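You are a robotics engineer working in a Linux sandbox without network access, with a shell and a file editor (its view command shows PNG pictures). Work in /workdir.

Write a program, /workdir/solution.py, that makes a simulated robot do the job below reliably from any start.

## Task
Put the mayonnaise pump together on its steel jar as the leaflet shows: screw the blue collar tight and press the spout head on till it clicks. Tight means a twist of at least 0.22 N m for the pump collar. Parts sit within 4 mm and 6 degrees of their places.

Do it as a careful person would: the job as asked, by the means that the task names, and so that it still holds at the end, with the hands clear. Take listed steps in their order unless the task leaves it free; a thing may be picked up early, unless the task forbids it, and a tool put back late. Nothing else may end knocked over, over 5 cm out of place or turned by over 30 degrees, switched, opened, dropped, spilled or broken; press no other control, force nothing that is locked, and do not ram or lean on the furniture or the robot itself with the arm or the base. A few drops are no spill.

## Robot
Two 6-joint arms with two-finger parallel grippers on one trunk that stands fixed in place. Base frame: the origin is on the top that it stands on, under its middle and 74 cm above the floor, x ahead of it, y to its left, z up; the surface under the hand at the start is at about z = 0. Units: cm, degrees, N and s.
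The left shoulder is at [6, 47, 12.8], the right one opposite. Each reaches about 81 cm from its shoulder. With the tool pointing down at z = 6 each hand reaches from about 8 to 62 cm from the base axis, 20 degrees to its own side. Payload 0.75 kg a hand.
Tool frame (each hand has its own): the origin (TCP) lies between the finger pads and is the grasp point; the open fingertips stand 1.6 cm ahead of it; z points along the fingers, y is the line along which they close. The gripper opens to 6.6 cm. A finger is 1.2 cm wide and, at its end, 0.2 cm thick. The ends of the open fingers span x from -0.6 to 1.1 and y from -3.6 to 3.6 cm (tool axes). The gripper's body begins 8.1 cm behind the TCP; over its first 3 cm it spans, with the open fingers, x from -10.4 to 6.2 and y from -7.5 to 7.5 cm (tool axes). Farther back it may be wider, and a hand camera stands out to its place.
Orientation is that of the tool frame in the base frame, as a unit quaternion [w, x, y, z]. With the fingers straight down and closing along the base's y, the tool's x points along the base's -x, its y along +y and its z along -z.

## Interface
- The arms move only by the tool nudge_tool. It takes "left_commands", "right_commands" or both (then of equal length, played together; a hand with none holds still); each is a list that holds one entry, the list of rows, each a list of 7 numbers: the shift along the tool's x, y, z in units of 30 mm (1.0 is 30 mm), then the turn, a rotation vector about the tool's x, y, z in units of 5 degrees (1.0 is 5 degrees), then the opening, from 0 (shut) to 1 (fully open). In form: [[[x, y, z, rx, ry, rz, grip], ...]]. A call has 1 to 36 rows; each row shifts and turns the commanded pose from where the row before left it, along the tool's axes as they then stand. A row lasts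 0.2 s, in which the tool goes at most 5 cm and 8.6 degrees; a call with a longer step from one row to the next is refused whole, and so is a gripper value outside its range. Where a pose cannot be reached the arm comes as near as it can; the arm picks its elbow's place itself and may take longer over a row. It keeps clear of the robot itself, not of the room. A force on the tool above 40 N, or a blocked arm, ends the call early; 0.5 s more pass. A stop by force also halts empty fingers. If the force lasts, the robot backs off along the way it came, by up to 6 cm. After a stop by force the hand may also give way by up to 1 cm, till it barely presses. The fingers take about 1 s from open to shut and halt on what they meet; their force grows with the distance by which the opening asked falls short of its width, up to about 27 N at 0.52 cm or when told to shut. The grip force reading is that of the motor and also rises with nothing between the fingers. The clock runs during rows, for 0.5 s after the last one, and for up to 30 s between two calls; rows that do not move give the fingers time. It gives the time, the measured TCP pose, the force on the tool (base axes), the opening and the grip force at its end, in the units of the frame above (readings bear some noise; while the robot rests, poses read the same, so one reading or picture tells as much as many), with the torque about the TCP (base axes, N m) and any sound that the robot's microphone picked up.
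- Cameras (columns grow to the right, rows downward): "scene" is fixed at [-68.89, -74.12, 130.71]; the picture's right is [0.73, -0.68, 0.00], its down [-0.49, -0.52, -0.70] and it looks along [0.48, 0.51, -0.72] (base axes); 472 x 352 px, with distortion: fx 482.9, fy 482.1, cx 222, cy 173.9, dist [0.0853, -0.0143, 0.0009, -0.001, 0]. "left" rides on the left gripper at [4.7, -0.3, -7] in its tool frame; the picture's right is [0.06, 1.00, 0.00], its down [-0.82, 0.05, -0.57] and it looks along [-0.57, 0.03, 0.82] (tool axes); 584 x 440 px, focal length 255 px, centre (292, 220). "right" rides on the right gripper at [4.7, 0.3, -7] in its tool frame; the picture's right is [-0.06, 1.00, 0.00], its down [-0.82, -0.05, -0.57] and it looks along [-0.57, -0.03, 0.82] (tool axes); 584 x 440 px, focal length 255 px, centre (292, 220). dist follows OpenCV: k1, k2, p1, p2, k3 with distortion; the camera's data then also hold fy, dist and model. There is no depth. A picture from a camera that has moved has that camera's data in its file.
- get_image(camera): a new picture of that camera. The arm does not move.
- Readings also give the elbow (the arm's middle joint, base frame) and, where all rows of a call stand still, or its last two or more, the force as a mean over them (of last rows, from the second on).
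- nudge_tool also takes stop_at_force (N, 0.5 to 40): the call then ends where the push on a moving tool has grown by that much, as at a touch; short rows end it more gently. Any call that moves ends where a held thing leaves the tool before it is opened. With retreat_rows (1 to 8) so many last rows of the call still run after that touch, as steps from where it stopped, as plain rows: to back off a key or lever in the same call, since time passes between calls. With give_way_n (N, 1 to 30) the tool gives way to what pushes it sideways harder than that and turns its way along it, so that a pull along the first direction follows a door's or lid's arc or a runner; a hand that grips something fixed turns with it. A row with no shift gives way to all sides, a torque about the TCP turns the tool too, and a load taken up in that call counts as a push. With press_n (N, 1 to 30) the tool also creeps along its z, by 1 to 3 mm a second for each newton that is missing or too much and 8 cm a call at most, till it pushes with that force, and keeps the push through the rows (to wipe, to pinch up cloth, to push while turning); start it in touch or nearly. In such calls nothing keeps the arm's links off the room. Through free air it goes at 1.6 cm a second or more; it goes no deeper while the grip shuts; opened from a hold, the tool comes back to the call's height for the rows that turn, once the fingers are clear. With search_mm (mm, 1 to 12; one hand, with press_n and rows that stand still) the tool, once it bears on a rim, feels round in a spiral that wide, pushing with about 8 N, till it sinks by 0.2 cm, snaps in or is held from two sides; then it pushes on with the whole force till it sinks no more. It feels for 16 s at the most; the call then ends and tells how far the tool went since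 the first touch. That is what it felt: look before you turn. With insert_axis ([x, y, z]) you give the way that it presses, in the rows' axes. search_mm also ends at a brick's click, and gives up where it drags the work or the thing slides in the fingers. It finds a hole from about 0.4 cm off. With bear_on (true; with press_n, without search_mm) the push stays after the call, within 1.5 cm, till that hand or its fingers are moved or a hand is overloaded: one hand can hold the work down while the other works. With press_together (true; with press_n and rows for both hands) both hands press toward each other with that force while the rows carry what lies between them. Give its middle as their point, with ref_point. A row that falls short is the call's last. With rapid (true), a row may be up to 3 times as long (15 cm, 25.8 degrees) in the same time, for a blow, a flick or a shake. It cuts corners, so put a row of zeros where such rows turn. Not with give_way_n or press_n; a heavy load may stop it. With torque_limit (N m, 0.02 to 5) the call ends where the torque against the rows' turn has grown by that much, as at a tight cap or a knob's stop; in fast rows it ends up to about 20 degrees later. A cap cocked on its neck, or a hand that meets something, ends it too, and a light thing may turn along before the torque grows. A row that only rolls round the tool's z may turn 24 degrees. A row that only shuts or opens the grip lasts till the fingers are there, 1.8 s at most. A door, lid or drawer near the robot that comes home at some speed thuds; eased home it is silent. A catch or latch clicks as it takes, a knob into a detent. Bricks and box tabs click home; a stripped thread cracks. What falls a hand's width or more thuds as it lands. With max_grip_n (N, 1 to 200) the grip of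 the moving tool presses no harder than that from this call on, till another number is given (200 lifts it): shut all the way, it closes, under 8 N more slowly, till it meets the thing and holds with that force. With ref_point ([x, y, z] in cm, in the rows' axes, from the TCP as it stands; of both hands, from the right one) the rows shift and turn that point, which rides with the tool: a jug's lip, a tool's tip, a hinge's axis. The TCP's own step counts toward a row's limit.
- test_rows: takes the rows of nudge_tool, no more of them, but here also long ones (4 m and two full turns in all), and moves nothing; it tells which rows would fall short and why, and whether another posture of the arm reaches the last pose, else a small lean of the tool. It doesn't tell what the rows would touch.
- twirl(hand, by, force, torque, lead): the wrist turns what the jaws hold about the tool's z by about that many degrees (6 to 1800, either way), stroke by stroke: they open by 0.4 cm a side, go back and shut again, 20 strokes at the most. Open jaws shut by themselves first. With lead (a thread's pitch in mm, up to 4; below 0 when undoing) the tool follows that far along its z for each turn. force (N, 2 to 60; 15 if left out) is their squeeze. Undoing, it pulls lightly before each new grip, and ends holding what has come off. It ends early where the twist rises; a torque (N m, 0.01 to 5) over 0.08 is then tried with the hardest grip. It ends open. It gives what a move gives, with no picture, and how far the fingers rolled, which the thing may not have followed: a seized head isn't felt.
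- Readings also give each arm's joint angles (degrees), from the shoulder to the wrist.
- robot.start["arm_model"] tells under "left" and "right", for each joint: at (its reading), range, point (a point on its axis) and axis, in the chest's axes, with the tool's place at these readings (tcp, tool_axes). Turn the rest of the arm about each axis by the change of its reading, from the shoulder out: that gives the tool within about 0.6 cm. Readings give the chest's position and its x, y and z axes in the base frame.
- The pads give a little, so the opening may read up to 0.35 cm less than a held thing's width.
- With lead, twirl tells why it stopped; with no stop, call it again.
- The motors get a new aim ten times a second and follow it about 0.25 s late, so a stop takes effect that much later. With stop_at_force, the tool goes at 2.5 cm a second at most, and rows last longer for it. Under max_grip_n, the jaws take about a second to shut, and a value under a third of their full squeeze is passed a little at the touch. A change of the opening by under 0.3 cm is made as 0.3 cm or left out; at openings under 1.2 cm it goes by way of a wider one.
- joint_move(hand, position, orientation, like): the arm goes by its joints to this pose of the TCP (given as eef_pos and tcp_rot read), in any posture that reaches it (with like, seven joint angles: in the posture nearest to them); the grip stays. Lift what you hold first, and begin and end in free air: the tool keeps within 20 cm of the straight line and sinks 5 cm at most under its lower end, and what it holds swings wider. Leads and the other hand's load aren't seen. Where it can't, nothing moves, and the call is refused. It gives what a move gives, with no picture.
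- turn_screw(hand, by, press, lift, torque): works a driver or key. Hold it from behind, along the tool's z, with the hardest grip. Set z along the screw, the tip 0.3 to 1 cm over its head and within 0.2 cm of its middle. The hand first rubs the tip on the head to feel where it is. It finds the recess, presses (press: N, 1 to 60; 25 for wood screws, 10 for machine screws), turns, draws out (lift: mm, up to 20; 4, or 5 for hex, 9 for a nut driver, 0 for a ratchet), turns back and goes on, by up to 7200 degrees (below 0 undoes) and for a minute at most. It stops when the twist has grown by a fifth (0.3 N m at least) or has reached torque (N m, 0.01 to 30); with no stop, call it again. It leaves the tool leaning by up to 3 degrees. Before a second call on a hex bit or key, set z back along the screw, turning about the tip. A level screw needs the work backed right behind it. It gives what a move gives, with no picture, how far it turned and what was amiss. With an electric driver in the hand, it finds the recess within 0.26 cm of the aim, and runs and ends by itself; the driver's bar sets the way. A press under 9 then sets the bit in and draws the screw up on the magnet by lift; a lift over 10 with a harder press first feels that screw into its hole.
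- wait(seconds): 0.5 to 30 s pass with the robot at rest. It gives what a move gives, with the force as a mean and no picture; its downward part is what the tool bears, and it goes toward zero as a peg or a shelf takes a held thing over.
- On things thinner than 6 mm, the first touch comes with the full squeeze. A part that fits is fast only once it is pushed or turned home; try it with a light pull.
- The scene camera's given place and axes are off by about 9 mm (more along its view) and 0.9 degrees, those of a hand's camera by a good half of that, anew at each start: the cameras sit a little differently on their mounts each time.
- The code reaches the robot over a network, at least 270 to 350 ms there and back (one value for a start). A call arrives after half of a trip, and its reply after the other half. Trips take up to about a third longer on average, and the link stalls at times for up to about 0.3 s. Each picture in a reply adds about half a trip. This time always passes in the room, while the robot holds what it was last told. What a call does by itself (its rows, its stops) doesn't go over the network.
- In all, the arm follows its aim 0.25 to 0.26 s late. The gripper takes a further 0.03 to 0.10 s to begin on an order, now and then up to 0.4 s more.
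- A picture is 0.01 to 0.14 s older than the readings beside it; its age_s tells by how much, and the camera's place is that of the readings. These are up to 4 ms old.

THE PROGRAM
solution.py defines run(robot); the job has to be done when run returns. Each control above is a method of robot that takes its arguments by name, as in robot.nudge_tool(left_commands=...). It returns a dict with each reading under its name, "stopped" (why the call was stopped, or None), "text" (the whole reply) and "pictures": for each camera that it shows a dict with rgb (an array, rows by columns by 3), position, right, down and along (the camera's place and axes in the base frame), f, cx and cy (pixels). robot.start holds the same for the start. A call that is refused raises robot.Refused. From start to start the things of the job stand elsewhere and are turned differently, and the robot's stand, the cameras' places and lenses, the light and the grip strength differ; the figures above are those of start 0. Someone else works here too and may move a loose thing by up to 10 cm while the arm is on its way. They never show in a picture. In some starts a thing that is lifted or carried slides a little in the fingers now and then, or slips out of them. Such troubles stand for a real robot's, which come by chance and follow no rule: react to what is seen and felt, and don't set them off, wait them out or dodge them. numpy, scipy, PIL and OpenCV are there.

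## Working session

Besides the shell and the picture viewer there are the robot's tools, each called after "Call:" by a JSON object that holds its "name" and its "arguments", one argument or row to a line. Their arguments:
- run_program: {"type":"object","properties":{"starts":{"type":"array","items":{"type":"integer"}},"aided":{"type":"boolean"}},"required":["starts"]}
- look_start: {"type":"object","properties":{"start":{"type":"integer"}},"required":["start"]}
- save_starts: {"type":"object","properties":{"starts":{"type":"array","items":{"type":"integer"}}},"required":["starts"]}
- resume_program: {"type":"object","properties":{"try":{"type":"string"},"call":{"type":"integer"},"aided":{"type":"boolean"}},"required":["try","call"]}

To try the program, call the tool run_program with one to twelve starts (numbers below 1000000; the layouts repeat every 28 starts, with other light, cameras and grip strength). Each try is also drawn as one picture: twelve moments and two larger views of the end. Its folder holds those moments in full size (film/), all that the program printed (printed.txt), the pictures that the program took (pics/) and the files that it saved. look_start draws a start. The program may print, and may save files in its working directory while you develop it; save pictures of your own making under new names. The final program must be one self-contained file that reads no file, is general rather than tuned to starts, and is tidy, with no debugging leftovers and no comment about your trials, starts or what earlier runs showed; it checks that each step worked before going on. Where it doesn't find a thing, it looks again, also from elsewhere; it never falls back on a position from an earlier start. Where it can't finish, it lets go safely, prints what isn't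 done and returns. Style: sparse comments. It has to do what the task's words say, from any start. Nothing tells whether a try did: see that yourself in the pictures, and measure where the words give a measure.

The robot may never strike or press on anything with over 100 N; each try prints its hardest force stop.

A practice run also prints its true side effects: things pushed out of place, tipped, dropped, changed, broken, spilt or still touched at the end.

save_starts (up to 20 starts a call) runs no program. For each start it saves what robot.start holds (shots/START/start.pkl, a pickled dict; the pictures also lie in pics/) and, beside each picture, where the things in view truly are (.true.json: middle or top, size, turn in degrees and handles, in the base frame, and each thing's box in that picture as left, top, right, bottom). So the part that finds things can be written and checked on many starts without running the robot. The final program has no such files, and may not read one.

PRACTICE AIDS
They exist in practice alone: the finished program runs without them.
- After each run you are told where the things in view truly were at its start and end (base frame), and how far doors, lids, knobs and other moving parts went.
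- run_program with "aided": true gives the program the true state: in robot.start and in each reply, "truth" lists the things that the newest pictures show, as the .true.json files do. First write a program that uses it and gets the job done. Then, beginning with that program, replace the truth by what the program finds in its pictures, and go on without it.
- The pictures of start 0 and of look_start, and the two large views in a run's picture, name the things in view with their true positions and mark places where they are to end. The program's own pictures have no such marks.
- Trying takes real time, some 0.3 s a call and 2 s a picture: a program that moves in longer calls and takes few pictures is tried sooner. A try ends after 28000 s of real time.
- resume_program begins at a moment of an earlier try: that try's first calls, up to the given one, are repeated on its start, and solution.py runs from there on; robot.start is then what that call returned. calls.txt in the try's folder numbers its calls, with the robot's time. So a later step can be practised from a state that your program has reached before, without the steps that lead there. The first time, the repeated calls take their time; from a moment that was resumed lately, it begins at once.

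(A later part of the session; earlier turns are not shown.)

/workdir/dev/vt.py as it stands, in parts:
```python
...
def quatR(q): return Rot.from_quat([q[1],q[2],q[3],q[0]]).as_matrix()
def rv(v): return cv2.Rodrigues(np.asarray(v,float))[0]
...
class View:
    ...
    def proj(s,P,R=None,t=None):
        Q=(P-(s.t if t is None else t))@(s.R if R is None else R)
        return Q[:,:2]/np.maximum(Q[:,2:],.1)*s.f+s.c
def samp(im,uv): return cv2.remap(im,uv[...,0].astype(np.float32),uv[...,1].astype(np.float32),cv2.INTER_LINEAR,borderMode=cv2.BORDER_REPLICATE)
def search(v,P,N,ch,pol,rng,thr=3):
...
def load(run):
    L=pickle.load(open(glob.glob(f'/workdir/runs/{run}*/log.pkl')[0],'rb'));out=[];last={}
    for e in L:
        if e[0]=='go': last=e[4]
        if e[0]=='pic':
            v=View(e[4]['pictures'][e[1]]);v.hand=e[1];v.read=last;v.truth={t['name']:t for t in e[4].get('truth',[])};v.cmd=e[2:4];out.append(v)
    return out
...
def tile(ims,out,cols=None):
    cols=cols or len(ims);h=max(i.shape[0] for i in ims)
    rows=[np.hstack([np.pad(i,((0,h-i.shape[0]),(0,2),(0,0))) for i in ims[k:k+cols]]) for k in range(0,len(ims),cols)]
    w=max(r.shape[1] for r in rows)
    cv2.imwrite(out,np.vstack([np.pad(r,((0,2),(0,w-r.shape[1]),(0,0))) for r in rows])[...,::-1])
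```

View /workdir/tmp/m.png

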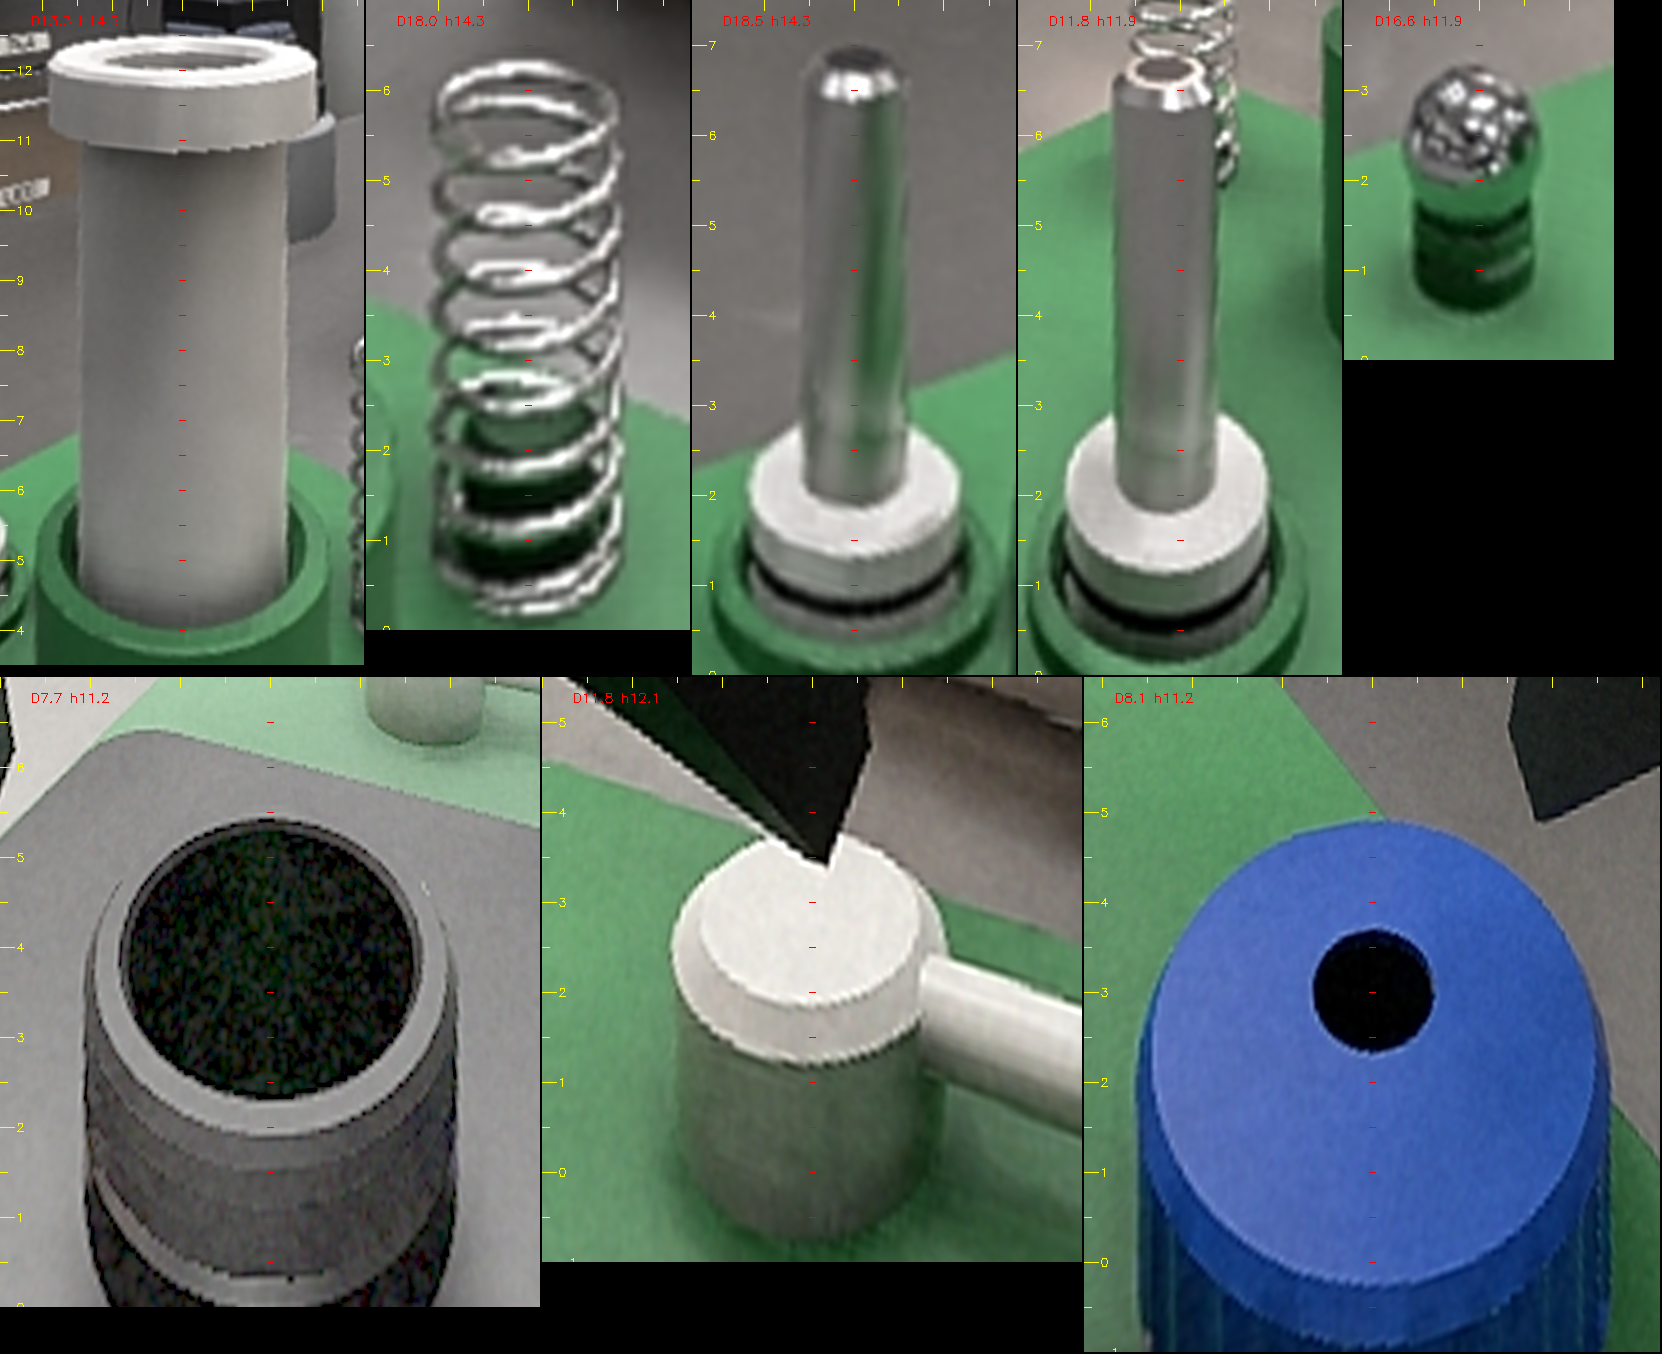

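```bash
cd /workdir/dev; cat > kin0.py <<'E'
from geo1 import *
V,g=pickle.load(open('/workdir/tmp/use2.pkl','rb'))
st=pickle.load(open('/workdir/shots/0/start.pkl','rb'))
def fk(h,q):
    m=st['arm_model'][h];R=np.eye(3);t=np.zeros(3);ax=[];pt=[]
    for i in range(7):
        a=np.array(m['axis'][i]);p=np.array(m['point'][i])+[0,0,12.8]
        ax.append(R@a);pt.append(R@p+t)
        Ri=rv(a*np.radians(q[i]-m['at'][i]));t=t+R@(p-Ri@p);R=R@Ri
    return R@(np.array(m['tcp'])+[0,0,12.8])+t,R@np.array(m['tool_axes']).T,np.array(ax),np.array(pt)
J=[0,1,3,4,5,6]
for h in ('left','right'):
    W=[v for v in V if v.hand==h and v.n>100];A=[];B=[]
    for v in W:
        q=v.read[h+'_joint angles'];p,R,ax,pt=fk(h,q)
        pr=np.array(v.read[h+'_eef_pos']);Rr=quatR(v.read[h+'_tcp_rot'])
        w=v.x[:3];dt=v.x[3:]+np.cross(w,pr-v.t0)
        print(h,np.array(q)[J],'fk-read',p-pr,'w',np.degrees(w),'w_tool',np.degrees(Rr.T@w),'dTCP',dt,'tool',Rr.T@dt)
        Jq=np.array([np.r_[ax[i],np.cross(ax[i],v.t0-pt[i])] for i in J]).T
        Jc=np.block([[Rr,np.zeros((3,3))],[np.zeros((3,3)),Rr]])
        tau=np.array([ax[i]@np.cross(pr-10*Rr[:,2]-pt[i],[0,0,-1])/50 for i in J])
        A.append(np.c_[Jq,Jc,(Jq*tau)[:,[1,2,3,4]]]);B.append(v.x)
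    A=np.array(A);B=np.array(B);wt=np.r_[[20]*3,[1]*3]
    for n in (12,16):
        M=(A[:,:,:n]*wt[:,None]).reshape(-1,n);pri=np.diag(np.r_[[.05]*6,[.01]*3,[.5]*3,[.05]*4][:n]**-1*.05)
        x=np.linalg.lstsq(np.r_[M,pri],np.r_[(B*wt).ravel(),np.zeros(n)],rcond=None)[0]
        r=B-A[:,:,:n]@x;print(np.degrees(x[:9]),x[9:12],np.degrees(x[12:]),'rms',np.degrees(r[:,:3].std(0)),r[:,3:].std(0))
E
python3 kin0.py
```

```text
left [ 58.1 -18.5 110.7  -0.1  87.5  57.9] fk-read [-0.01  0.01 -0.01] w [ 2.74 -1.1  -1.1 ] w_tool [-2.73 -1.09  1.12] dTCP [1.   1.01 0.72] tool [-1.    1.01 -0.72]
left [ 42.9  -6.6 104.2  20.3 104.3  43.9] fk-read [ 0.    0.02 -0.01] w [ 2.9  -0.46 -2.04] w_tool [-3.53 -0.46  0.34] dTCP [0.87 1.07 0.41] tool [-0.55  1.07 -0.79]
left [ 47.6  -7.6 118.6  21.5  89.9  43.9] fk-read [ 0.01 -0.    0.01] w [ 2.52 -0.44 -2.73] w_tool [-3.54 -0.46  1.13] dTCP [0.91 1.1  0.4 ] tool [-0.6   1.09 -0.8 ]
left [ 65.7   6.   74.9  -0.4  99.7 -24.1] fk-read [ 0.   -0.01  0.03] w [ 2.99 -1.96 -0.53] w_tool [-1.99  2.98  0.52] dTCP [0.77 0.41 0.76] tool [ 0.42  0.78 -0.75]
left [ 65.7   6.   74.9  -0.5  99.7 -24.1] fk-read [0.02 0.01 0.01] w [ 3.04 -1.9  -0.55] w_tool [-1.92  3.03  0.54] dTCP [0.8  0.38 0.75] tool [ 0.38  0.8  -0.74]
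left [ 65.7   6.   74.9  -0.3  99.4 -24.1] fk-read [ 0.02 -0.   -0.01] w [ 2.9  -1.63 -0.61] w_tool [-1.64  2.89  0.6 ] dTCP [0.93 0.47 0.71] tool [ 0.47  0.93 -0.71]
left [ 55.2 -20.1 131.4   0.   68.   55.3] fk-read [ 0.02 -0.01  0.03] w [ 2.77 -0.88 -2.12] w_tool [-2.75 -0.87  2.15] dTCP [0.91 0.93 0.62] tool [-0.91  0.92 -0.62]
left [ 55.4 -15.1 137.4   0.   56.8  55.5] fk-read [-0.01 -0.   -0.02] w [ 2.64 -0.68 -2.63] w_tool [-2.61 -0.65  2.67] dTCP [0.85 0.81 0.6 ] tool [-0.86  0.8  -0.6 ]
left [ 53.1  -3.9 128.6  20.4  71.9  43.6] fk-read [-0.   -0.01 -0.01] w [ 2.15 -0.32 -3.28] w_tool [-3.32 -0.32  2.08] dTCP [0.82 0.98 0.41] tool [-0.57  0.98 -0.71]
left [ 68.1 -15.1 131.4  -0.1  63.5  -1. ] fk-read [ 0.01 -0.02  0.03] w [ 2.46 -1.37 -2.35] w_tool [-2.15  1.8   2.36] dTCP [1.1  0.56 0.65] tool [ 0.13  1.23 -0.65]
left [ 44.8 -32.2 156.8  25.9  29.7 -45.2] fk-read [-0.   -0.02  0.05] w [ 2.26 -0.11 -3.65] w_tool [1.11 2.08 3.59] dTCP [0.15 0.46 0.18] tool [ 0.24  0.3  -0.35]
left [ 64.8 -22.3 148.3  24.9  28.8 -43.9] fk-read [ 0.   -0.    0.01] w [ 1.89 -0.71 -3.54] w_tool [1.13 1.86 3.45] dTCP [0.24 0.47 0.27] tool [ 0.27  0.24 -0.47]
left [ 50.2 -34.8 158.3  36.6  46.  -83.6] fk-read [-0.01 -0.   -0.  ] w [ 1.96 -0.24 -3.72] w_tool [2.27 1.89 3.  ] dTCP [0.24 0.63 0.21] tool [ 0.47  0.01 -0.52]
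left [ 65.7 -10.6 112.2  -0.4  79.1 -24.2] fk-read [ 0.04 -0.    0.03] w [ 2.83 -1.61 -1.67] w_tool [-1.63  2.83  1.64] dTCP [1.03 0.48 0.7 ] tool [ 0.49  1.03 -0.69]
left [ 73.9   0.1 104.7  10.   47.2 -21.3] fk-read [0.   0.01 0.03] w [ 2.23 -1.7  -2.36] w_tool [-0.32  2.21  2.91] dTCP [0.71 0.64 0.25] tool [ 0.44  0.71 -0.53]
left [ 67.4  21.6  73.1  19.7 100.4  54.6] fk-read [-0.01  0.   -0.03] w [ 2.16 -1.69 -1.96] w_tool [-3.09 -1.14  0.73] dTCP [0.99 0.88 0.43] tool [-0.51  1.1  -0.69]
[ 0.1   0.65 -0.95 -2.88  2.24 -0.68  0.26 -0.02  0.25] [-0.19  0.28 -0.54] [] rms [0.21 0.26 0.07] [0.12 0.09 0.13]
[ 0.19  1.59 -1.91 -2.96  2.06 -0.68  0.35 -0.06  0.18] [-0.21  0.31 -0.63] [-1.34  1.86 -1.35 -3.56] rms [0.27 0.26 0.09] [0.1  0.09 0.08]
right [ 45.  -16.8  98.    0.1  98.3  45.1] fk-read [ 0.01 -0.01  0.02] w [ 0.57  1.9  -5.35] w_tool [-0.53  1.87  5.36] dTCP [ 0.19 -0.05 -0.36] tool [-0.19 -0.05  0.36]
right [ 63.1 -10.2  99.2  -0.1  90.6  62.8] fk-read [-0.03  0.04  0.04] w [ 0.17  2.15 -5.69] w_tool [-0.16  2.12  5.7 ] dTCP [ 0.27 -0.28 -0.26] tool [-0.27 -0.28  0.26]
right [ 48.6  -0.3  93.2  22.9 106.5  51.3] fk-read [ 0.02 -0.01 -0.01] w [-2.05  2.08 -4.79] w_tool [-0.61  2.08  5.17] dTCP [ 0.09 -0.12 -0.05] tool [-0.1  -0.12  0.  ]
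right [ 52.1  -1.1 106.   23.2  94.1  50.1] fk-read [-0.   -0.    0.03] w [-2.01  2.3  -5.11] w_tool [-0.78  2.29  5.43] dTCP [ 0.11 -0.11 -0.05] tool [-0.12 -0.11 -0.02]
right [ 73.7  33.6  42.7   9.7 106.3  76. ] fk-read [ 0.01 -0.05 -0.  ] w [-1.02  2.14 -5.12] w_tool [0.13 2.14 5.21] dTCP [ 0.39 -0.38 -0.15] tool [-0.4  -0.38  0.09]
right [65.3  5.1 75.5 -0.2 99.5 -4.5] fk-read [ 0.02 -0.    0.  ] w [-0.72  0.94 -5.49] w_tool [-0.63  1.02  5.49] dTCP [-0.41  0.17 -0.04] tool [-0.02  0.44  0.04]
right [65.4  5.3 75.2 -0.2 99.5 -4.4] fk-read [-0.    0.03  0.01] w [-0.55  1.89 -5.47] w_tool [-1.58  1.19  5.46] dTCP [ 0.06  0.07 -0.16] tool [-0.09 -0.03  0.16]
right [ 66.6 -15.8 108.6  -0.2  87.2  -3.1] fk-read [-0.03 -0.   -0.01] w [-0.44  2.04 -5.75] w_tool [-1.75  1.15  5.75] dTCP [-0.04 -0.   -0.23] tool [0.02 0.04 0.23]
right [ 60.3 -13.5 119.2  -0.2  73.5  -9.7] fk-read [-0.02 -0.    0.01] w [-0.23  2.07 -6.12] w_tool [-1.78  0.95  6.14] dTCP [-0.03  0.07 -0.29] tool [-0.06  0.05  0.29]
right [ 47.3  -3.2 112.6  17.8  88.3  43.6] fk-read [-0.02 -0.07 -0.04] w [-1.6   2.12 -5.44] w_tool [-0.84  2.14  5.6 ] dTCP [ 0.12 -0.03 -0.14] tool [-0.16 -0.03  0.07]
right [ 73.9 -13.3 113.7  -0.2  79.4  74. ] fk-read [-0.01  0.01 -0.02] w [-0.15  2.29 -6.03] w_tool [0.2  2.28 6.03] dTCP [ 0.35 -0.33 -0.25] tool [-0.34 -0.33  0.25]
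right [ 77.5  -3.  106.7  -0.3  76.3  77.7] fk-read [-0.01  0.03  0.03] w [-0.12  2.32 -6.06] w_tool [0.17 2.34 6.05] dTCP [ 0.38 -0.38 -0.21] tool [-0.38 -0.38  0.22]
right [  35.4  -13.4  111.3   28.9   90.3 -106.9] fk-read [0.03 0.01 0.04] w [-1.3   2.82 -4.75] w_tool [-0.04 -1.33  5.52] dTCP [-0.48  0.17  0.19] tool [-0.51  0.18  0.07]
right [  21.1   -1.   123.9   38.6   84.1 -133.1] fk-read [0.01 0.01 0.03] w [-1.76  3.25 -4.38] w_tool [ 0.67 -1.31  5.54] dTCP [-0.23  0.37  0.38] tool [-0.56 -0.14  0.02]
right [ 86.9 -38.2 133.2 -16.   58.   32. ] fk-read [-0.02  0.    0.  ] w [ 0.4   4.52 -5.36] w_tool [-0.78  1.92  6.71] dTCP [ 0.4  0.  -0.3] tool [-0.02 -0.35  0.36]
right [110.7 -39.1 158.1 -48.2  49.7  89.4] fk-read [0.   0.02 0.02] w [ 1.6   3.22 -5.53] w_tool [0.96 0.84 6.47] dTCP [ 0.8   0.13 -0.66] tool [-0.04 -0.53  0.9 ]
[-0.89 -0.13 -0.05  1.41  0.97  4.75 -0.16  0.47  0.09] [-0.43  0.03  0.32] [] rms [0.18 0.32 0.07] [0.17 0.09 0.15]
[-0.87  0.17 -0.1   1.37  0.91  4.77 -0.17  0.49  0.1 ] [-0.42  0.02  0.3 ] [-0.43  0.12 -1.1  -1.06] rms [0.21 0.31 0.06] [0.17 0.09 0.15]
```

```bash
cd /workdir/dev; python3 - <<'E'
from vt import *
V=load('004')+load('005')
ims=[]
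for h in ('left','right'):
    W=[v.rgb for v in V if v.hand==h and v.read[h+'_opening']>6.5]
    m=np.percentile(np.array(W),75,axis=0)
    m=(255*(m/255)**.5).astype(np.uint8)[130:,60:524]
    m=cv2.resize(m,None,fx=2,fy=2,interpolation=cv2.INTER_CUBIC);ims.append(m)
v=V[20];print(v.hand,v.cmd)
for v in V[20:22]:
    m=(255*(v.rgb/255)**.45).astype(np.uint8)[185:420,190:420][::-1,::-1]
    ims.append(cv2.resize(m,None,fx=4,fy=4,interpolation=cv2.INTER_CUBIC))
tile(ims,'/workdir/tmp/m.png',2)
E
```

```text
right (array([22., -6., 27.]), array([[-0.  , -1.  ,  0.  ],
       [-0.57,  0.  ,  0.82],
       [-0.82,  0.  , -0.57]]))
```

View /workdir/tmp/m.png

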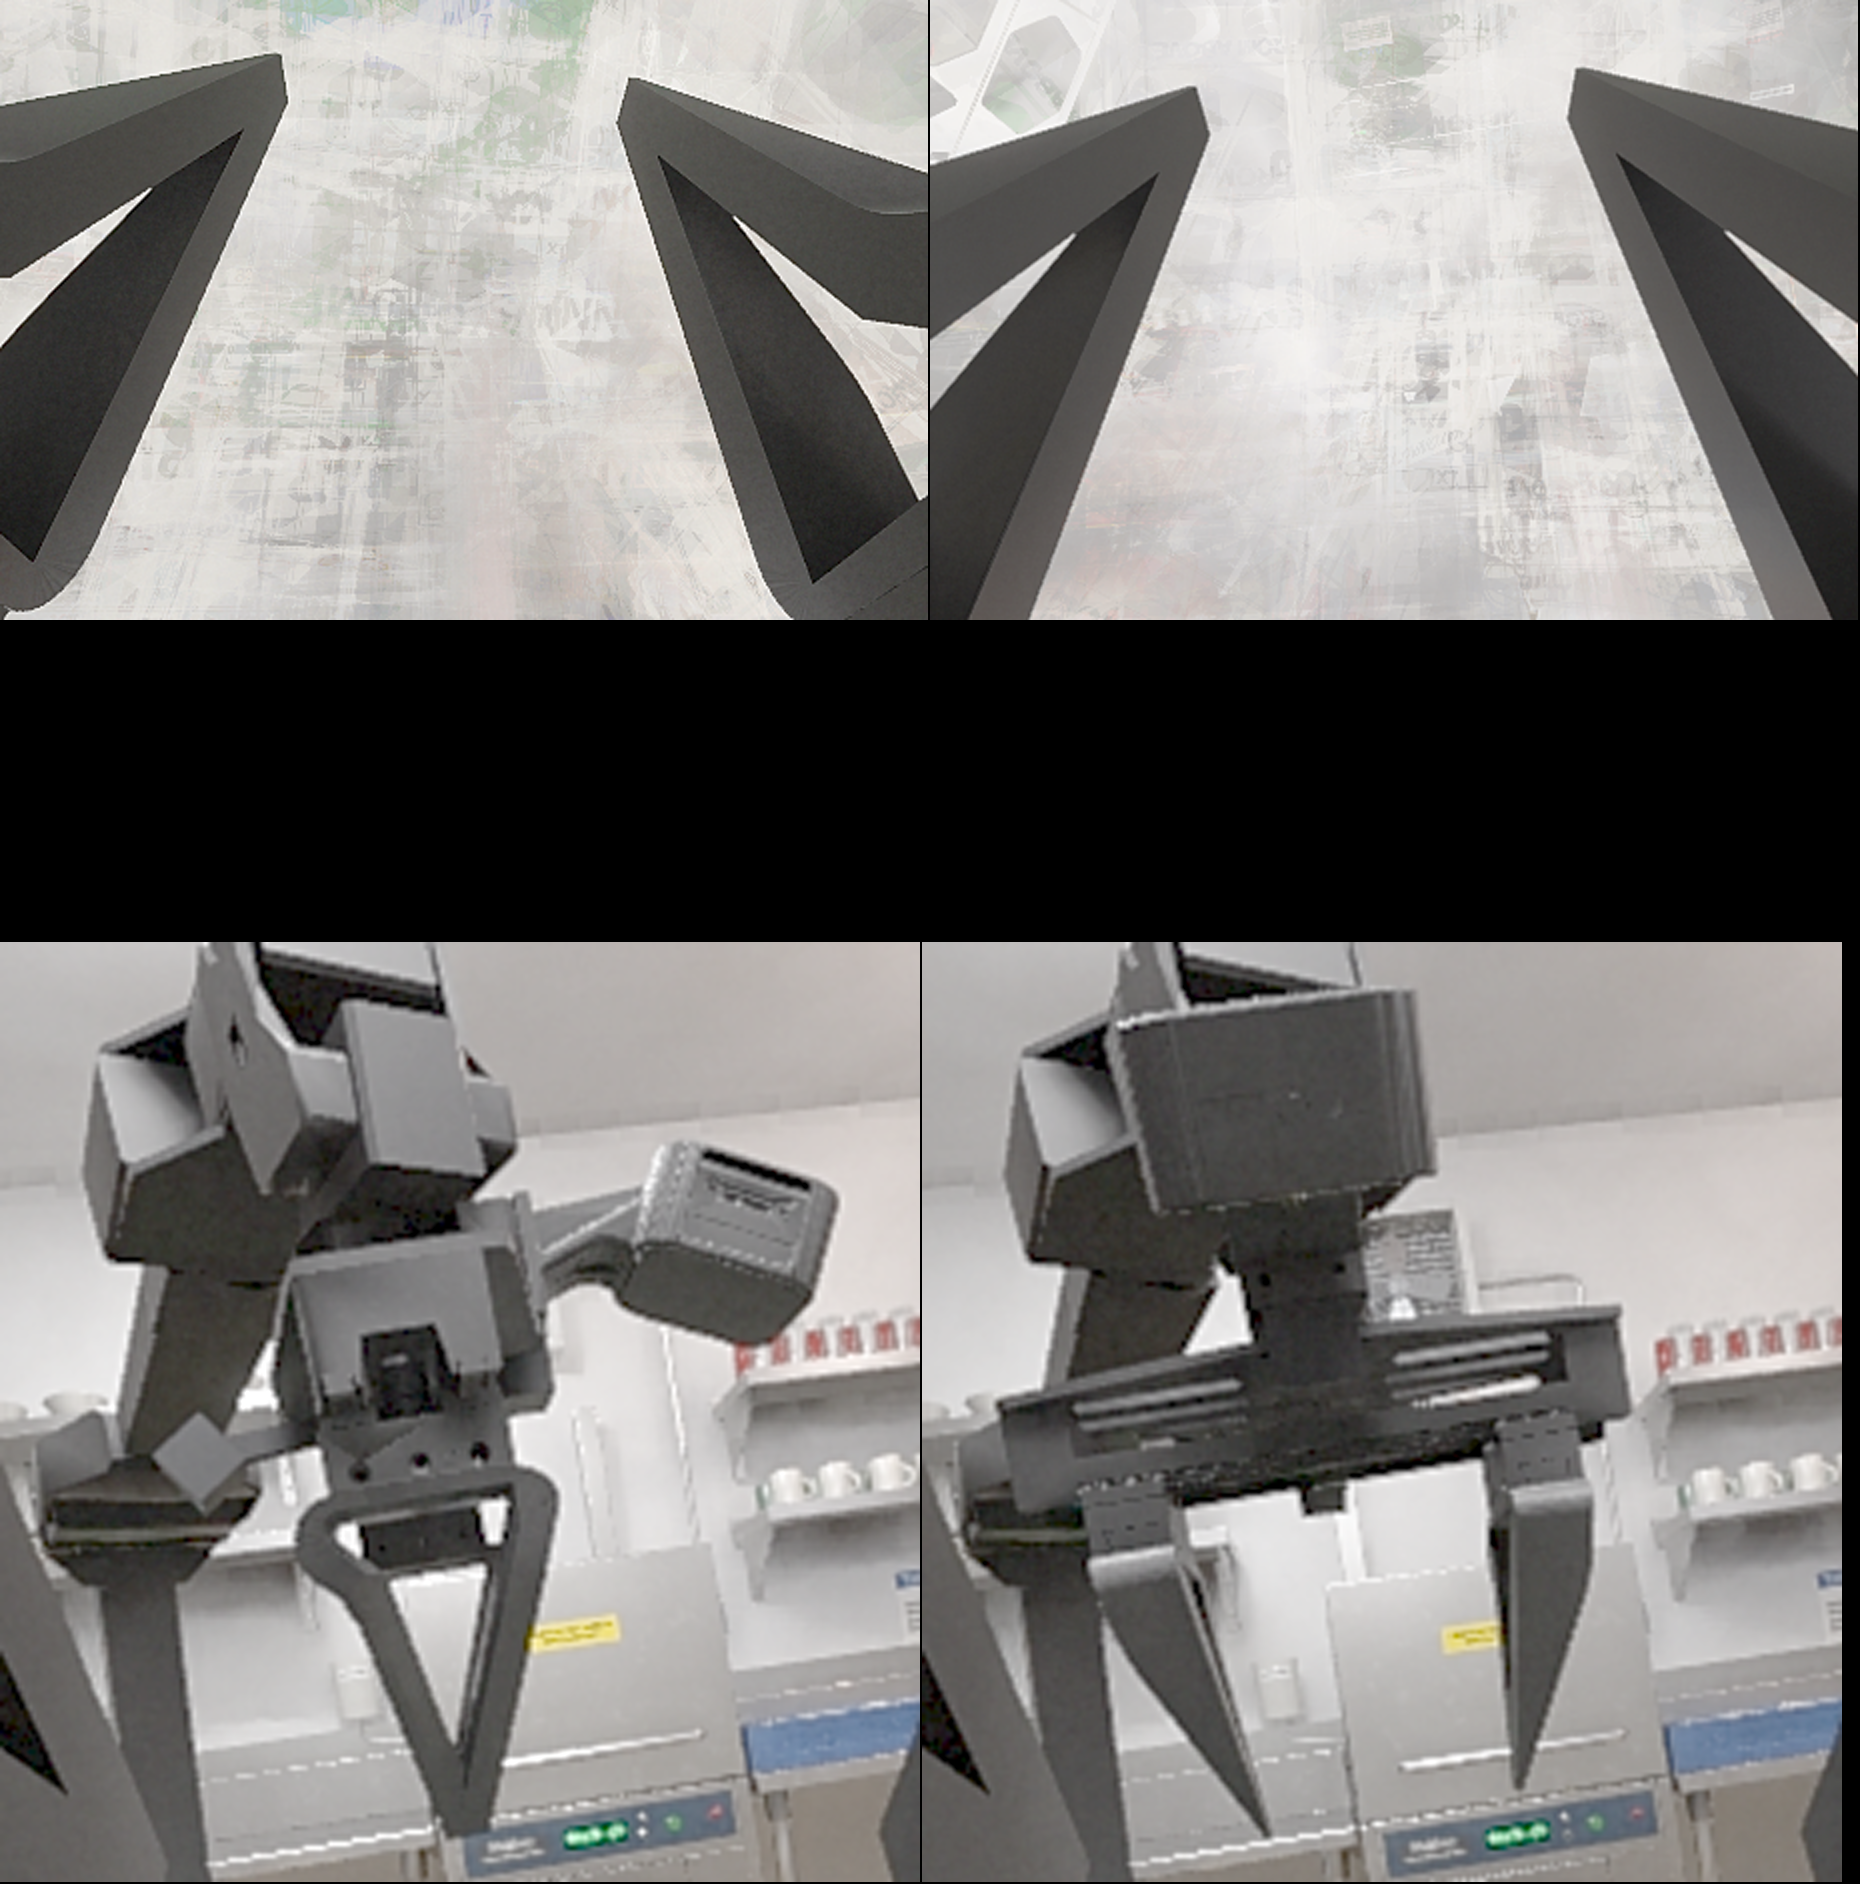

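```bash
cd /workdir/dev; cat > fing.py <<'E'
from vt import *
def mk(rgb,p,read,h):
    v=View(p);R=quatR(read[h+'_tcp_rot']);t=np.array(read[h+'_eef_pos'])
    v.R0=R.T@v.R0;v.t0=R.T@(v.t0-t);v.w=read[h+'_opening'];v.mask[:]=0;v.hand=h
    v.ch['y']=np.minimum(v.ch['y'],160);return v
Gs=[]
for s in range(28):
    d=pickle.load(open(f'/workdir/shots/{s}/start.pkl','rb'))
    for h in ('left','right'): Gs.append([mk(0,d['pictures'][h],d,h)])
L=pickle.load(open(glob.glob('/workdir/runs/005*/log.pkl')[0],'rb'))
for e in L:
    if e[0]=='go':last=e[4]
    elif 1<last[e[1]+'_opening']<6: Gs[e[1]=='right'].append(mk(0,e[4]['pictures'][e[1]],last,e[1]))
print([v.w for v in Gs[0]+Gs[1]])
# lines: two points (x,dy,z), outward hint
Lm=np.array([[[.55,.15,1.4],[1.4,1.0,-1.0]],[[.35,0,1.6],[-.35,0,1.6]],[[-.55,0,1.3],[-1.6,.25,-4.]],[[.8,.15,-2.2],[1.2,.2,-3.2]]])
out=np.array([[1,.5,.3],[0,0,1],[-1,-.3,0],[-1,0,0]],float);NS=[16,6,24,8]
def pts(Lm,w):
    P=[];N=[]
    for sg in(1,-1):
        for l,o,n in zip(Lm,out,NS):
            u=np.linspace(0,1,n)[:,None];p=l[0]+u*(l[1]-l[0])+[0,w/2,0]
            P.append(p*[1,sg,1]);N.append(np.tile(np.r_[o*[1,sg,1],(l[1]-l[0])*[1,sg,1]],(n,1)))
    return np.concatenate(P),np.concatenate(N)
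def pose(v,x): return rv(x[:3])@v.R0,v.t0+x[3:]
def meas(v,x,Lm,rng):
    v.R,v.t=pose(v,x);P,N=pts(Lm,v.w);v.M=search(v,P,N,'y',1,rng,6)
def res(G,x,Lm):
    o=[]
    for v in G:
        e,n,ok=v.M;o.append((((v.proj(pts(Lm,v.w)[0],*pose(v,x))-e)*n).sum(1))*ok)
    return np.concatenate(o)
X=np.zeros((len(Gs),6));sg=np.r_[[.006]*3,[.3]*3]
def coarse(G):
    v=G[0];gy,gx=np.gradient(cv2.GaussianBlur(v.ch['y'],(0,0),2));best=(-1e9,0)
    P,N=pts(Lm,v.w)
    for d in np.stack(np.meshgrid(*[np.arange(-.8,.81,.16)]*3),-1).reshape(-1,3):
        uv=v.proj(P,v.R0,v.t0+d);t=v.proj(P+.01*N[:,3:],v.R0,v.t0+d)-uv;n=np.c_[t[:,1],-t[:,0]];n/=np.linalg.norm(n,axis=1,keepdims=True)
        n*=np.sign(((v.proj(P+.01*N[:,:3],v.R0,v.t0+d)-uv)*n).sum(1))[:,None]
        s=np.clip(samp(gx,uv[None])[0]*n[:,0]+samp(gy,uv[None])[0]*n[:,1],-5,10).sum()
        if s>best[0]:best=(s,d)
    return best[1]
for it,rng in enumerate([14,10,8,5,0,8,5,3,3,2]):
    if it in(0,4):
        for i,G in enumerate(Gs): X[i]=np.r_[0,0,0,coarse(G)]
        if not rng: continue
    for i,G in enumerate(Gs):
        for v in G: meas(v,X[i],Lm,rng)
    for k in range(3):
        n=24+6*len(Gs);H=np.zeros((n,n));b=np.zeros(n);rr=[]
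        for i,G in enumerate(Gs):
            z=np.r_[Lm.ravel(),X[i]];f=lambda z:res(G,z[24:],z[:24].reshape(4,2,3));r=f(z);rr.append(r[r!=0])
            J=np.array([(f(z+1e-5*d)-r)/1e-5 for d in np.eye(30)]).T;w=1/(1+(r/max(.4,rng/4))**2)/.5**2*(1+4*(i<2))
            ix=np.r_[:24,24+6*i:30+6*i];H[np.ix_(ix,ix)]+=J.T@(J*w[:,None]);b[ix]+=J.T@(w*r)
            H[ix[24:],ix[24:]]+=1/sg**2;b[ix[24:]]+=X[i]/sg**2
        D=np.full((4,2,3),1.);D[[0,2,3],:,2]=1e8;D[1,:,0]=1e8;H[range(24),range(24)]+=D.ravel()
        d=-np.linalg.solve(H,b);Lm=Lm+d[:24].reshape(4,2,3);X+=d[24:].reshape(-1,6)
    print(np.median(np.abs(np.concatenate(rr))),np.round(Lm.reshape(4,6),3).tolist())
print(np.degrees(X[:,:3].std(0)),X[:,3:].std(0),X[:,3:].mean(0));print(X[:2],[int((np.abs(r)<.7).sum()) for r in rr])
ims=[]
for i in (0,1):
    for j in(0,2):
        v=Gs[i][j];im=cv2.resize((255*(v.rgb/255)**.6).astype(np.uint8)[130:400,100:484],None,fx=2,fy=2)
        for p in v.proj(pts(Lm,v.w)[0],*pose(v,X[i])): cv2.circle(im,(int((p[0]-100+.5)*2),int((p[1]-130+.5)*2)),1,(255,0,0),-1)
        ims.append(im)
tile(ims,'/workdir/tmp/m.png',2)
E
time python3 fing.py
```

```text
[6.59, 2.02, 4.0, 6.59, 4.0, 2.0]
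0.17139970742338984 [[0.805, 0.358, 1.4, 1.385, 1.063, -1.0], [0.35, -0.005, 1.634, -0.35, -0.031, 1.549], [-0.263, -0.018, 1.3, -2.02, 0.453, -4.0], [0.794, 0.007, -2.2, 1.035, 0.122, -3.2]]
0.1648732055482563 [[0.991, 0.02, 1.4, 1.522, 0.932, -1.0], [0.35, -0.015, 1.67, -0.35, -0.041, 1.428], [-0.186, 0.002, 1.3, -1.957, 0.462, -4.0], [1.039, -0.171, -2.2, 1.221, 0.006, -3.2]]
0.1563674200597156 [[0.955, -0.082, 1.4, 1.445, 0.971, -1.0], [0.35, -0.028, 1.613, -0.35, -0.02, 1.174], [-0.19, -0.006, 1.3, -2.0, 0.471, -4.0], [0.945, -0.149, -2.2, 1.202, -0.057, -3.2]]
0.12867242834632675 [[0.982, -0.096, 1.4, 1.461, 1.006, -1.0], [0.35, -0.039, 1.566, -0.35, -0.02, 1.097], [-0.146, -0.017, 1.3, -2.016, 0.491, -4.0], [0.942, -0.123, -2.2, 1.185, -0.005, -3.2]]
0.17745289032374126 [[1.071, -0.261, 1.4, 1.553, 0.84, -1.0], [0.35, 0.004, 1.768, -0.35, -0.045, 0.829], [-0.037, -0.055, 1.3, -1.966, 0.484, -4.0], [0.977, -0.084, -2.2, 1.285, -0.108, -3.2]]
0.1383176898014934 [[1.017, -0.25, 1.4, 1.498, 0.846, -1.0], [0.35, 0.0, 1.754, -0.35, -0.042, 0.698], [-0.062, -0.055, 1.3, -1.963, 0.466, -4.0], [0.928, -0.088, -2.2, 1.223, -0.1, -3.2]]
0.11245060318666981 [[1.017, -0.21, 1.4, 1.501, 0.874, -1.0], [0.35, 0.006, 1.767, -0.35, -0.056, 0.55], [-0.076, -0.041, 1.3, -1.944, 0.462, -4.0], [0.936, -0.083, -2.2, 1.233, -0.107, -3.2]]
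0.104449385165452 [[1.008, -0.2, 1.4, 1.501, 0.848, -1.0], [0.35, 0.013, 1.823, -0.35, -0.072, 0.42], [-0.087, -0.04, 1.3, -1.983, 0.478, -4.0], [0.933, -0.091, -2.2, 1.228, -0.112, -3.2]]
0.08773190546696309 [[1.025, -0.264, 1.4, 1.495, 0.866, -1.0], [0.35, 0.01, 1.823, -0.35, -0.07, 0.34], [-0.083, -0.042, 1.3, -2.015, 0.495, -4.0], [0.935, -0.094, -2.2, 1.233, -0.124, -3.2]]
[0.32 0.29 0.43] [0.47 0.32 0.56] [-0.    0.07  0.  ]
[[-0.    0.   -0.01 -0.21  0.26 -0.57]
 [ 0.01  0.01 -0.   -0.31  0.09  0.37]] [116, 158, 77, 74, 75, 79, 77, 75, 74, 66, 73, 77, 67, 74, 70, 69, 76, 62, 56, 67, 75, 67, 76, 76, 74, 65, 78, 67, 69, 78, 73, 74, 75, 71, 73, 62, 74, 76, 74, 79, 79, 74, 76, 74, 78, 74, 81, 78, 73, 69, 75, 66, 76, 85, 73, 45]
real	0m17.680s
user	0m17.606s
sys	0m0.260s
```

View /workdir/tmp/m.png

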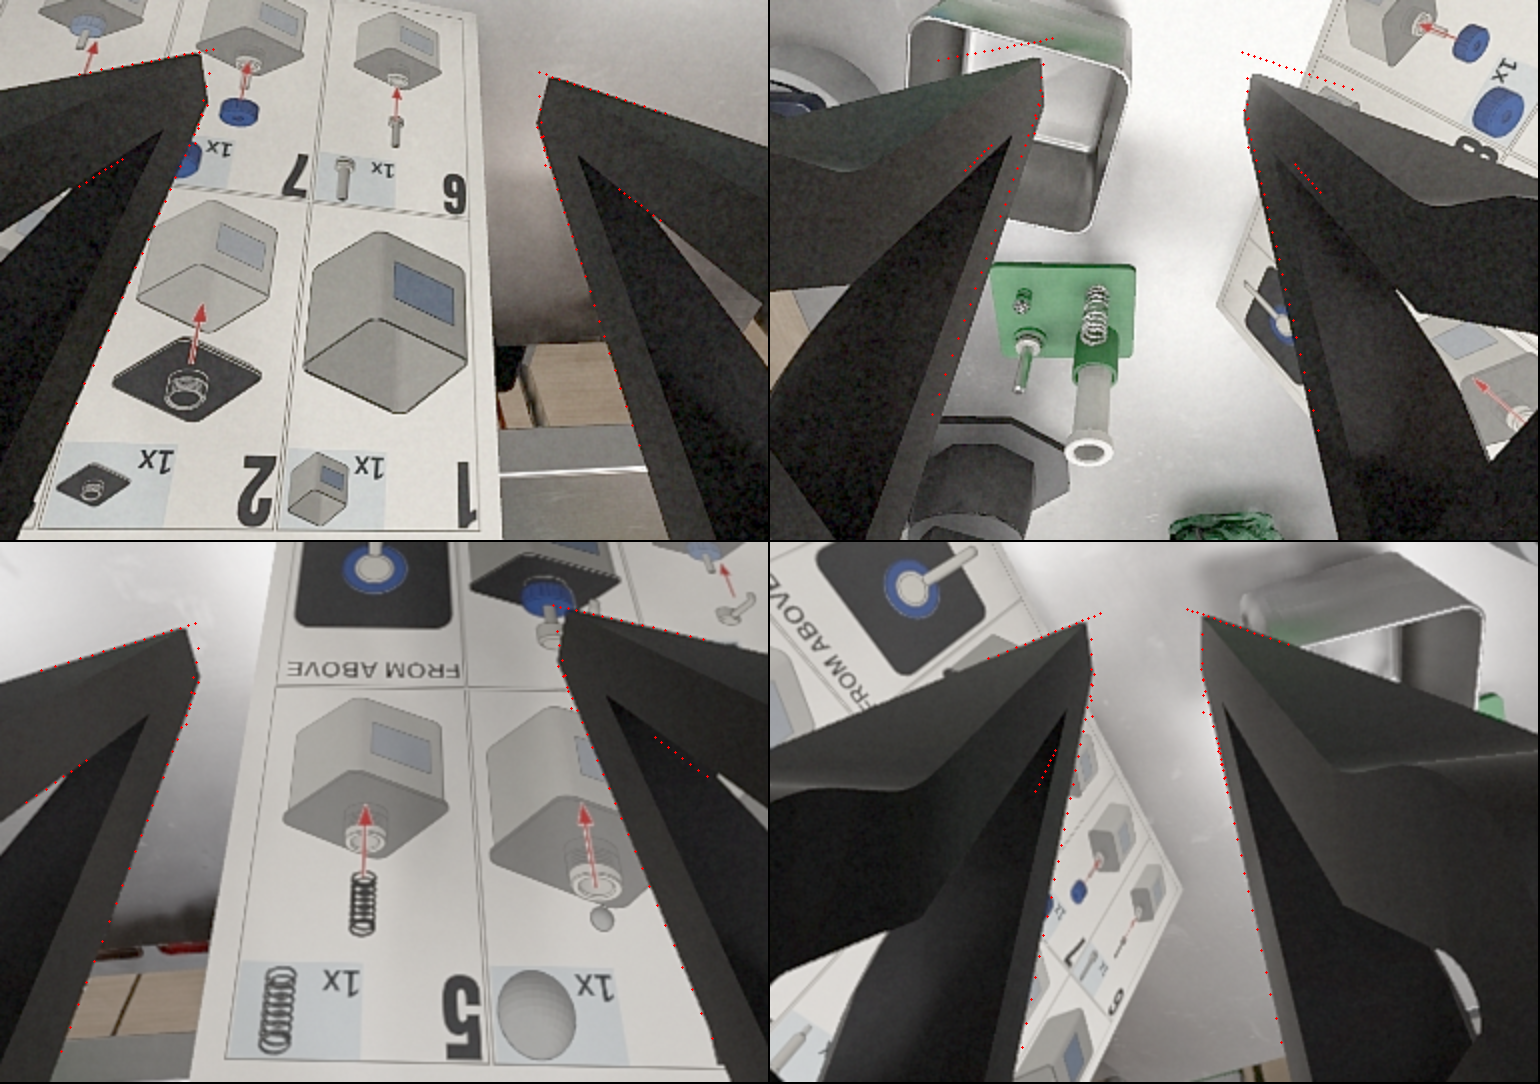

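```bash
cd /workdir/dev; python3 - <<'E'
s=open('fing.py').read()
s=s.replace("Lm=np.array([[[.55,.15,1.4],[1.4,1.0,-1.0]],[[.35,0,1.6],[-.35,0,1.6]],[[-.55,0,1.3],[-1.6,.25,-4.]],[[.8,.15,-2.2],[1.2,.2,-3.2]]])",
"Lm=np.array([[[.98,.25,1.3],[1.5,1.1,-1.0]],[[.8,0,1.55],[.15,0,1.55]],[[-.12,0.02,1.3],[-2.0,.45,-4.]],[[.9,.3,-2.4],[1.15,.4,-3.6]]])")
s=s.replace("enumerate([14,10,8,5,0,8,5,3,3,2])","enumerate([8,6,5,4,0,6,4,3,3,2,2,2,2])").replace("NS=[16,6,24,8]","NS=[20,10,24,8]")
s=s.replace("D=np.full((4,2,3),1.)","D=np.full((4,2,3),100. if it<7 else 3.)")
open('fing.py','w').write(s)
E
python3 fing.py
```

```text
[6.59, 2.02, 4.0, 6.59, 4.0, 2.0]
0.1421331146982272 [[1.023, -0.2, 1.3, 1.48, 0.854, -1.0], [0.8, -0.003, 1.38, 0.15, -0.011, 1.368], [0.003, -0.056, 1.3, -1.851, 0.444, -4.0], [0.687, 0.4, -2.4, 0.944, 0.468, -3.6]]
0.1381984012154927 [[1.014, -0.131, 1.3, 1.458, 0.975, -1.0], [0.8, -0.001, 1.521, 0.15, -0.012, 1.5], [-0.071, -0.048, 1.3, -1.942, 0.456, -4.0], [0.677, 0.415, -2.4, 0.918, 0.506, -3.6]]
0.12702658745970408 [[1.014, -0.057, 1.3, 1.467, 1.017, -1.0], [0.8, -0.004, 1.542, 0.15, -0.013, 1.528], [-0.09, -0.037, 1.3, -1.952, 0.465, -4.0], [0.686, 0.425, -2.4, 0.929, 0.518, -3.6]]
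0.11540260496557646 [[1.013, -0.055, 1.3, 1.462, 1.027, -1.0], [0.8, -0.004, 1.537, 0.15, -0.014, 1.518], [-0.084, -0.039, 1.3, -1.97, 0.474, -4.0], [0.678, 0.433, -2.4, 0.92, 0.527, -3.6]]
0.1325897098864017 [[0.982, -0.17, 1.3, 1.435, 0.902, -1.0], [0.8, -0.0, 1.404, 0.15, -0.01, 1.388], [-0.04, -0.059, 1.3, -1.889, 0.436, -4.0], [0.648, 0.404, -2.4, 0.922, 0.452, -3.6]]
0.12708471748745637 [[1.015, -0.115, 1.3, 1.462, 0.989, -1.0], [0.8, -0.005, 1.515, 0.15, -0.014, 1.499], [-0.079, -0.042, 1.3, -1.927, 0.45, -4.0], [0.675, 0.427, -2.4, 0.932, 0.497, -3.6]]
0.11677212527375169 [[1.01, -0.086, 1.3, 1.457, 1.009, -1.0], [0.8, -0.007, 1.525, 0.15, -0.022, 1.495], [-0.093, -0.039, 1.3, -1.943, 0.456, -4.0], [0.67, 0.432, -2.4, 0.915, 0.521, -3.6]]
0.11254931351008611 [[1.014, -0.093, 1.3, 1.455, 1.02, -1.0], [0.8, -0.005, 1.529, 0.15, -0.023, 1.49], [-0.089, -0.041, 1.3, -1.988, 0.48, -4.0], [0.665, 0.44, -2.4, 0.897, 0.547, -3.6]]
0.10112120273984276 [[1.012, -0.072, 1.3, 1.453, 1.038, -1.0], [0.8, -0.005, 1.527, 0.15, -0.03, 1.471], [-0.081, -0.043, 1.3, -2.028, 0.504, -4.0], [0.662, 0.447, -2.4, 0.881, 0.576, -3.6]]
0.09753957283734085 [[1.009, -0.052, 1.3, 1.454, 1.04, -1.0], [0.8, -0.005, 1.528, 0.15, -0.034, 1.463], [-0.094, -0.035, 1.3, -2.038, 0.51, -4.0], [0.656, 0.458, -2.4, 0.874, 0.586, -3.6]]
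0.09501696388262021 [[1.007, -0.063, 1.3, 1.449, 1.041, -1.0], [0.8, -0.006, 1.52, 0.15, -0.037, 1.451], [-0.102, -0.032, 1.3, -2.04, 0.51, -4.0], [0.652, 0.459, -2.4, 0.872, 0.583, -3.6]]
0.09440024838050595 [[1.006, -0.07, 1.3, 1.447, 1.036, -1.0], [0.8, -0.004, 1.527, 0.15, -0.04, 1.445], [-0.109, -0.03, 1.3, -2.043, 0.509, -4.0], [0.649, 0.457, -2.4, 0.864, 0.59, -3.6]]
[0.3  0.33 0.4 ] [0.49 0.31 0.56] [-0.    0.07  0.  ]
[[ 0.   -0.   -0.01 -0.19  0.3  -0.54]
 [ 0.    0.01 -0.   -0.33  0.08  0.35]] [151, 230, 109, 101, 108, 113, 107, 101, 98, 105, 104, 114, 94, 104, 114, 98, 104, 98, 51, 96, 112, 102, 104, 111, 108, 97, 108, 105, 97, 105, 112, 93, 105, 100, 97, 102, 102, 108, 98, 112, 110, 106, 109, 106, 111, 102, 111, 103, 106, 93, 109, 88, 98, 108, 97, 68]
```

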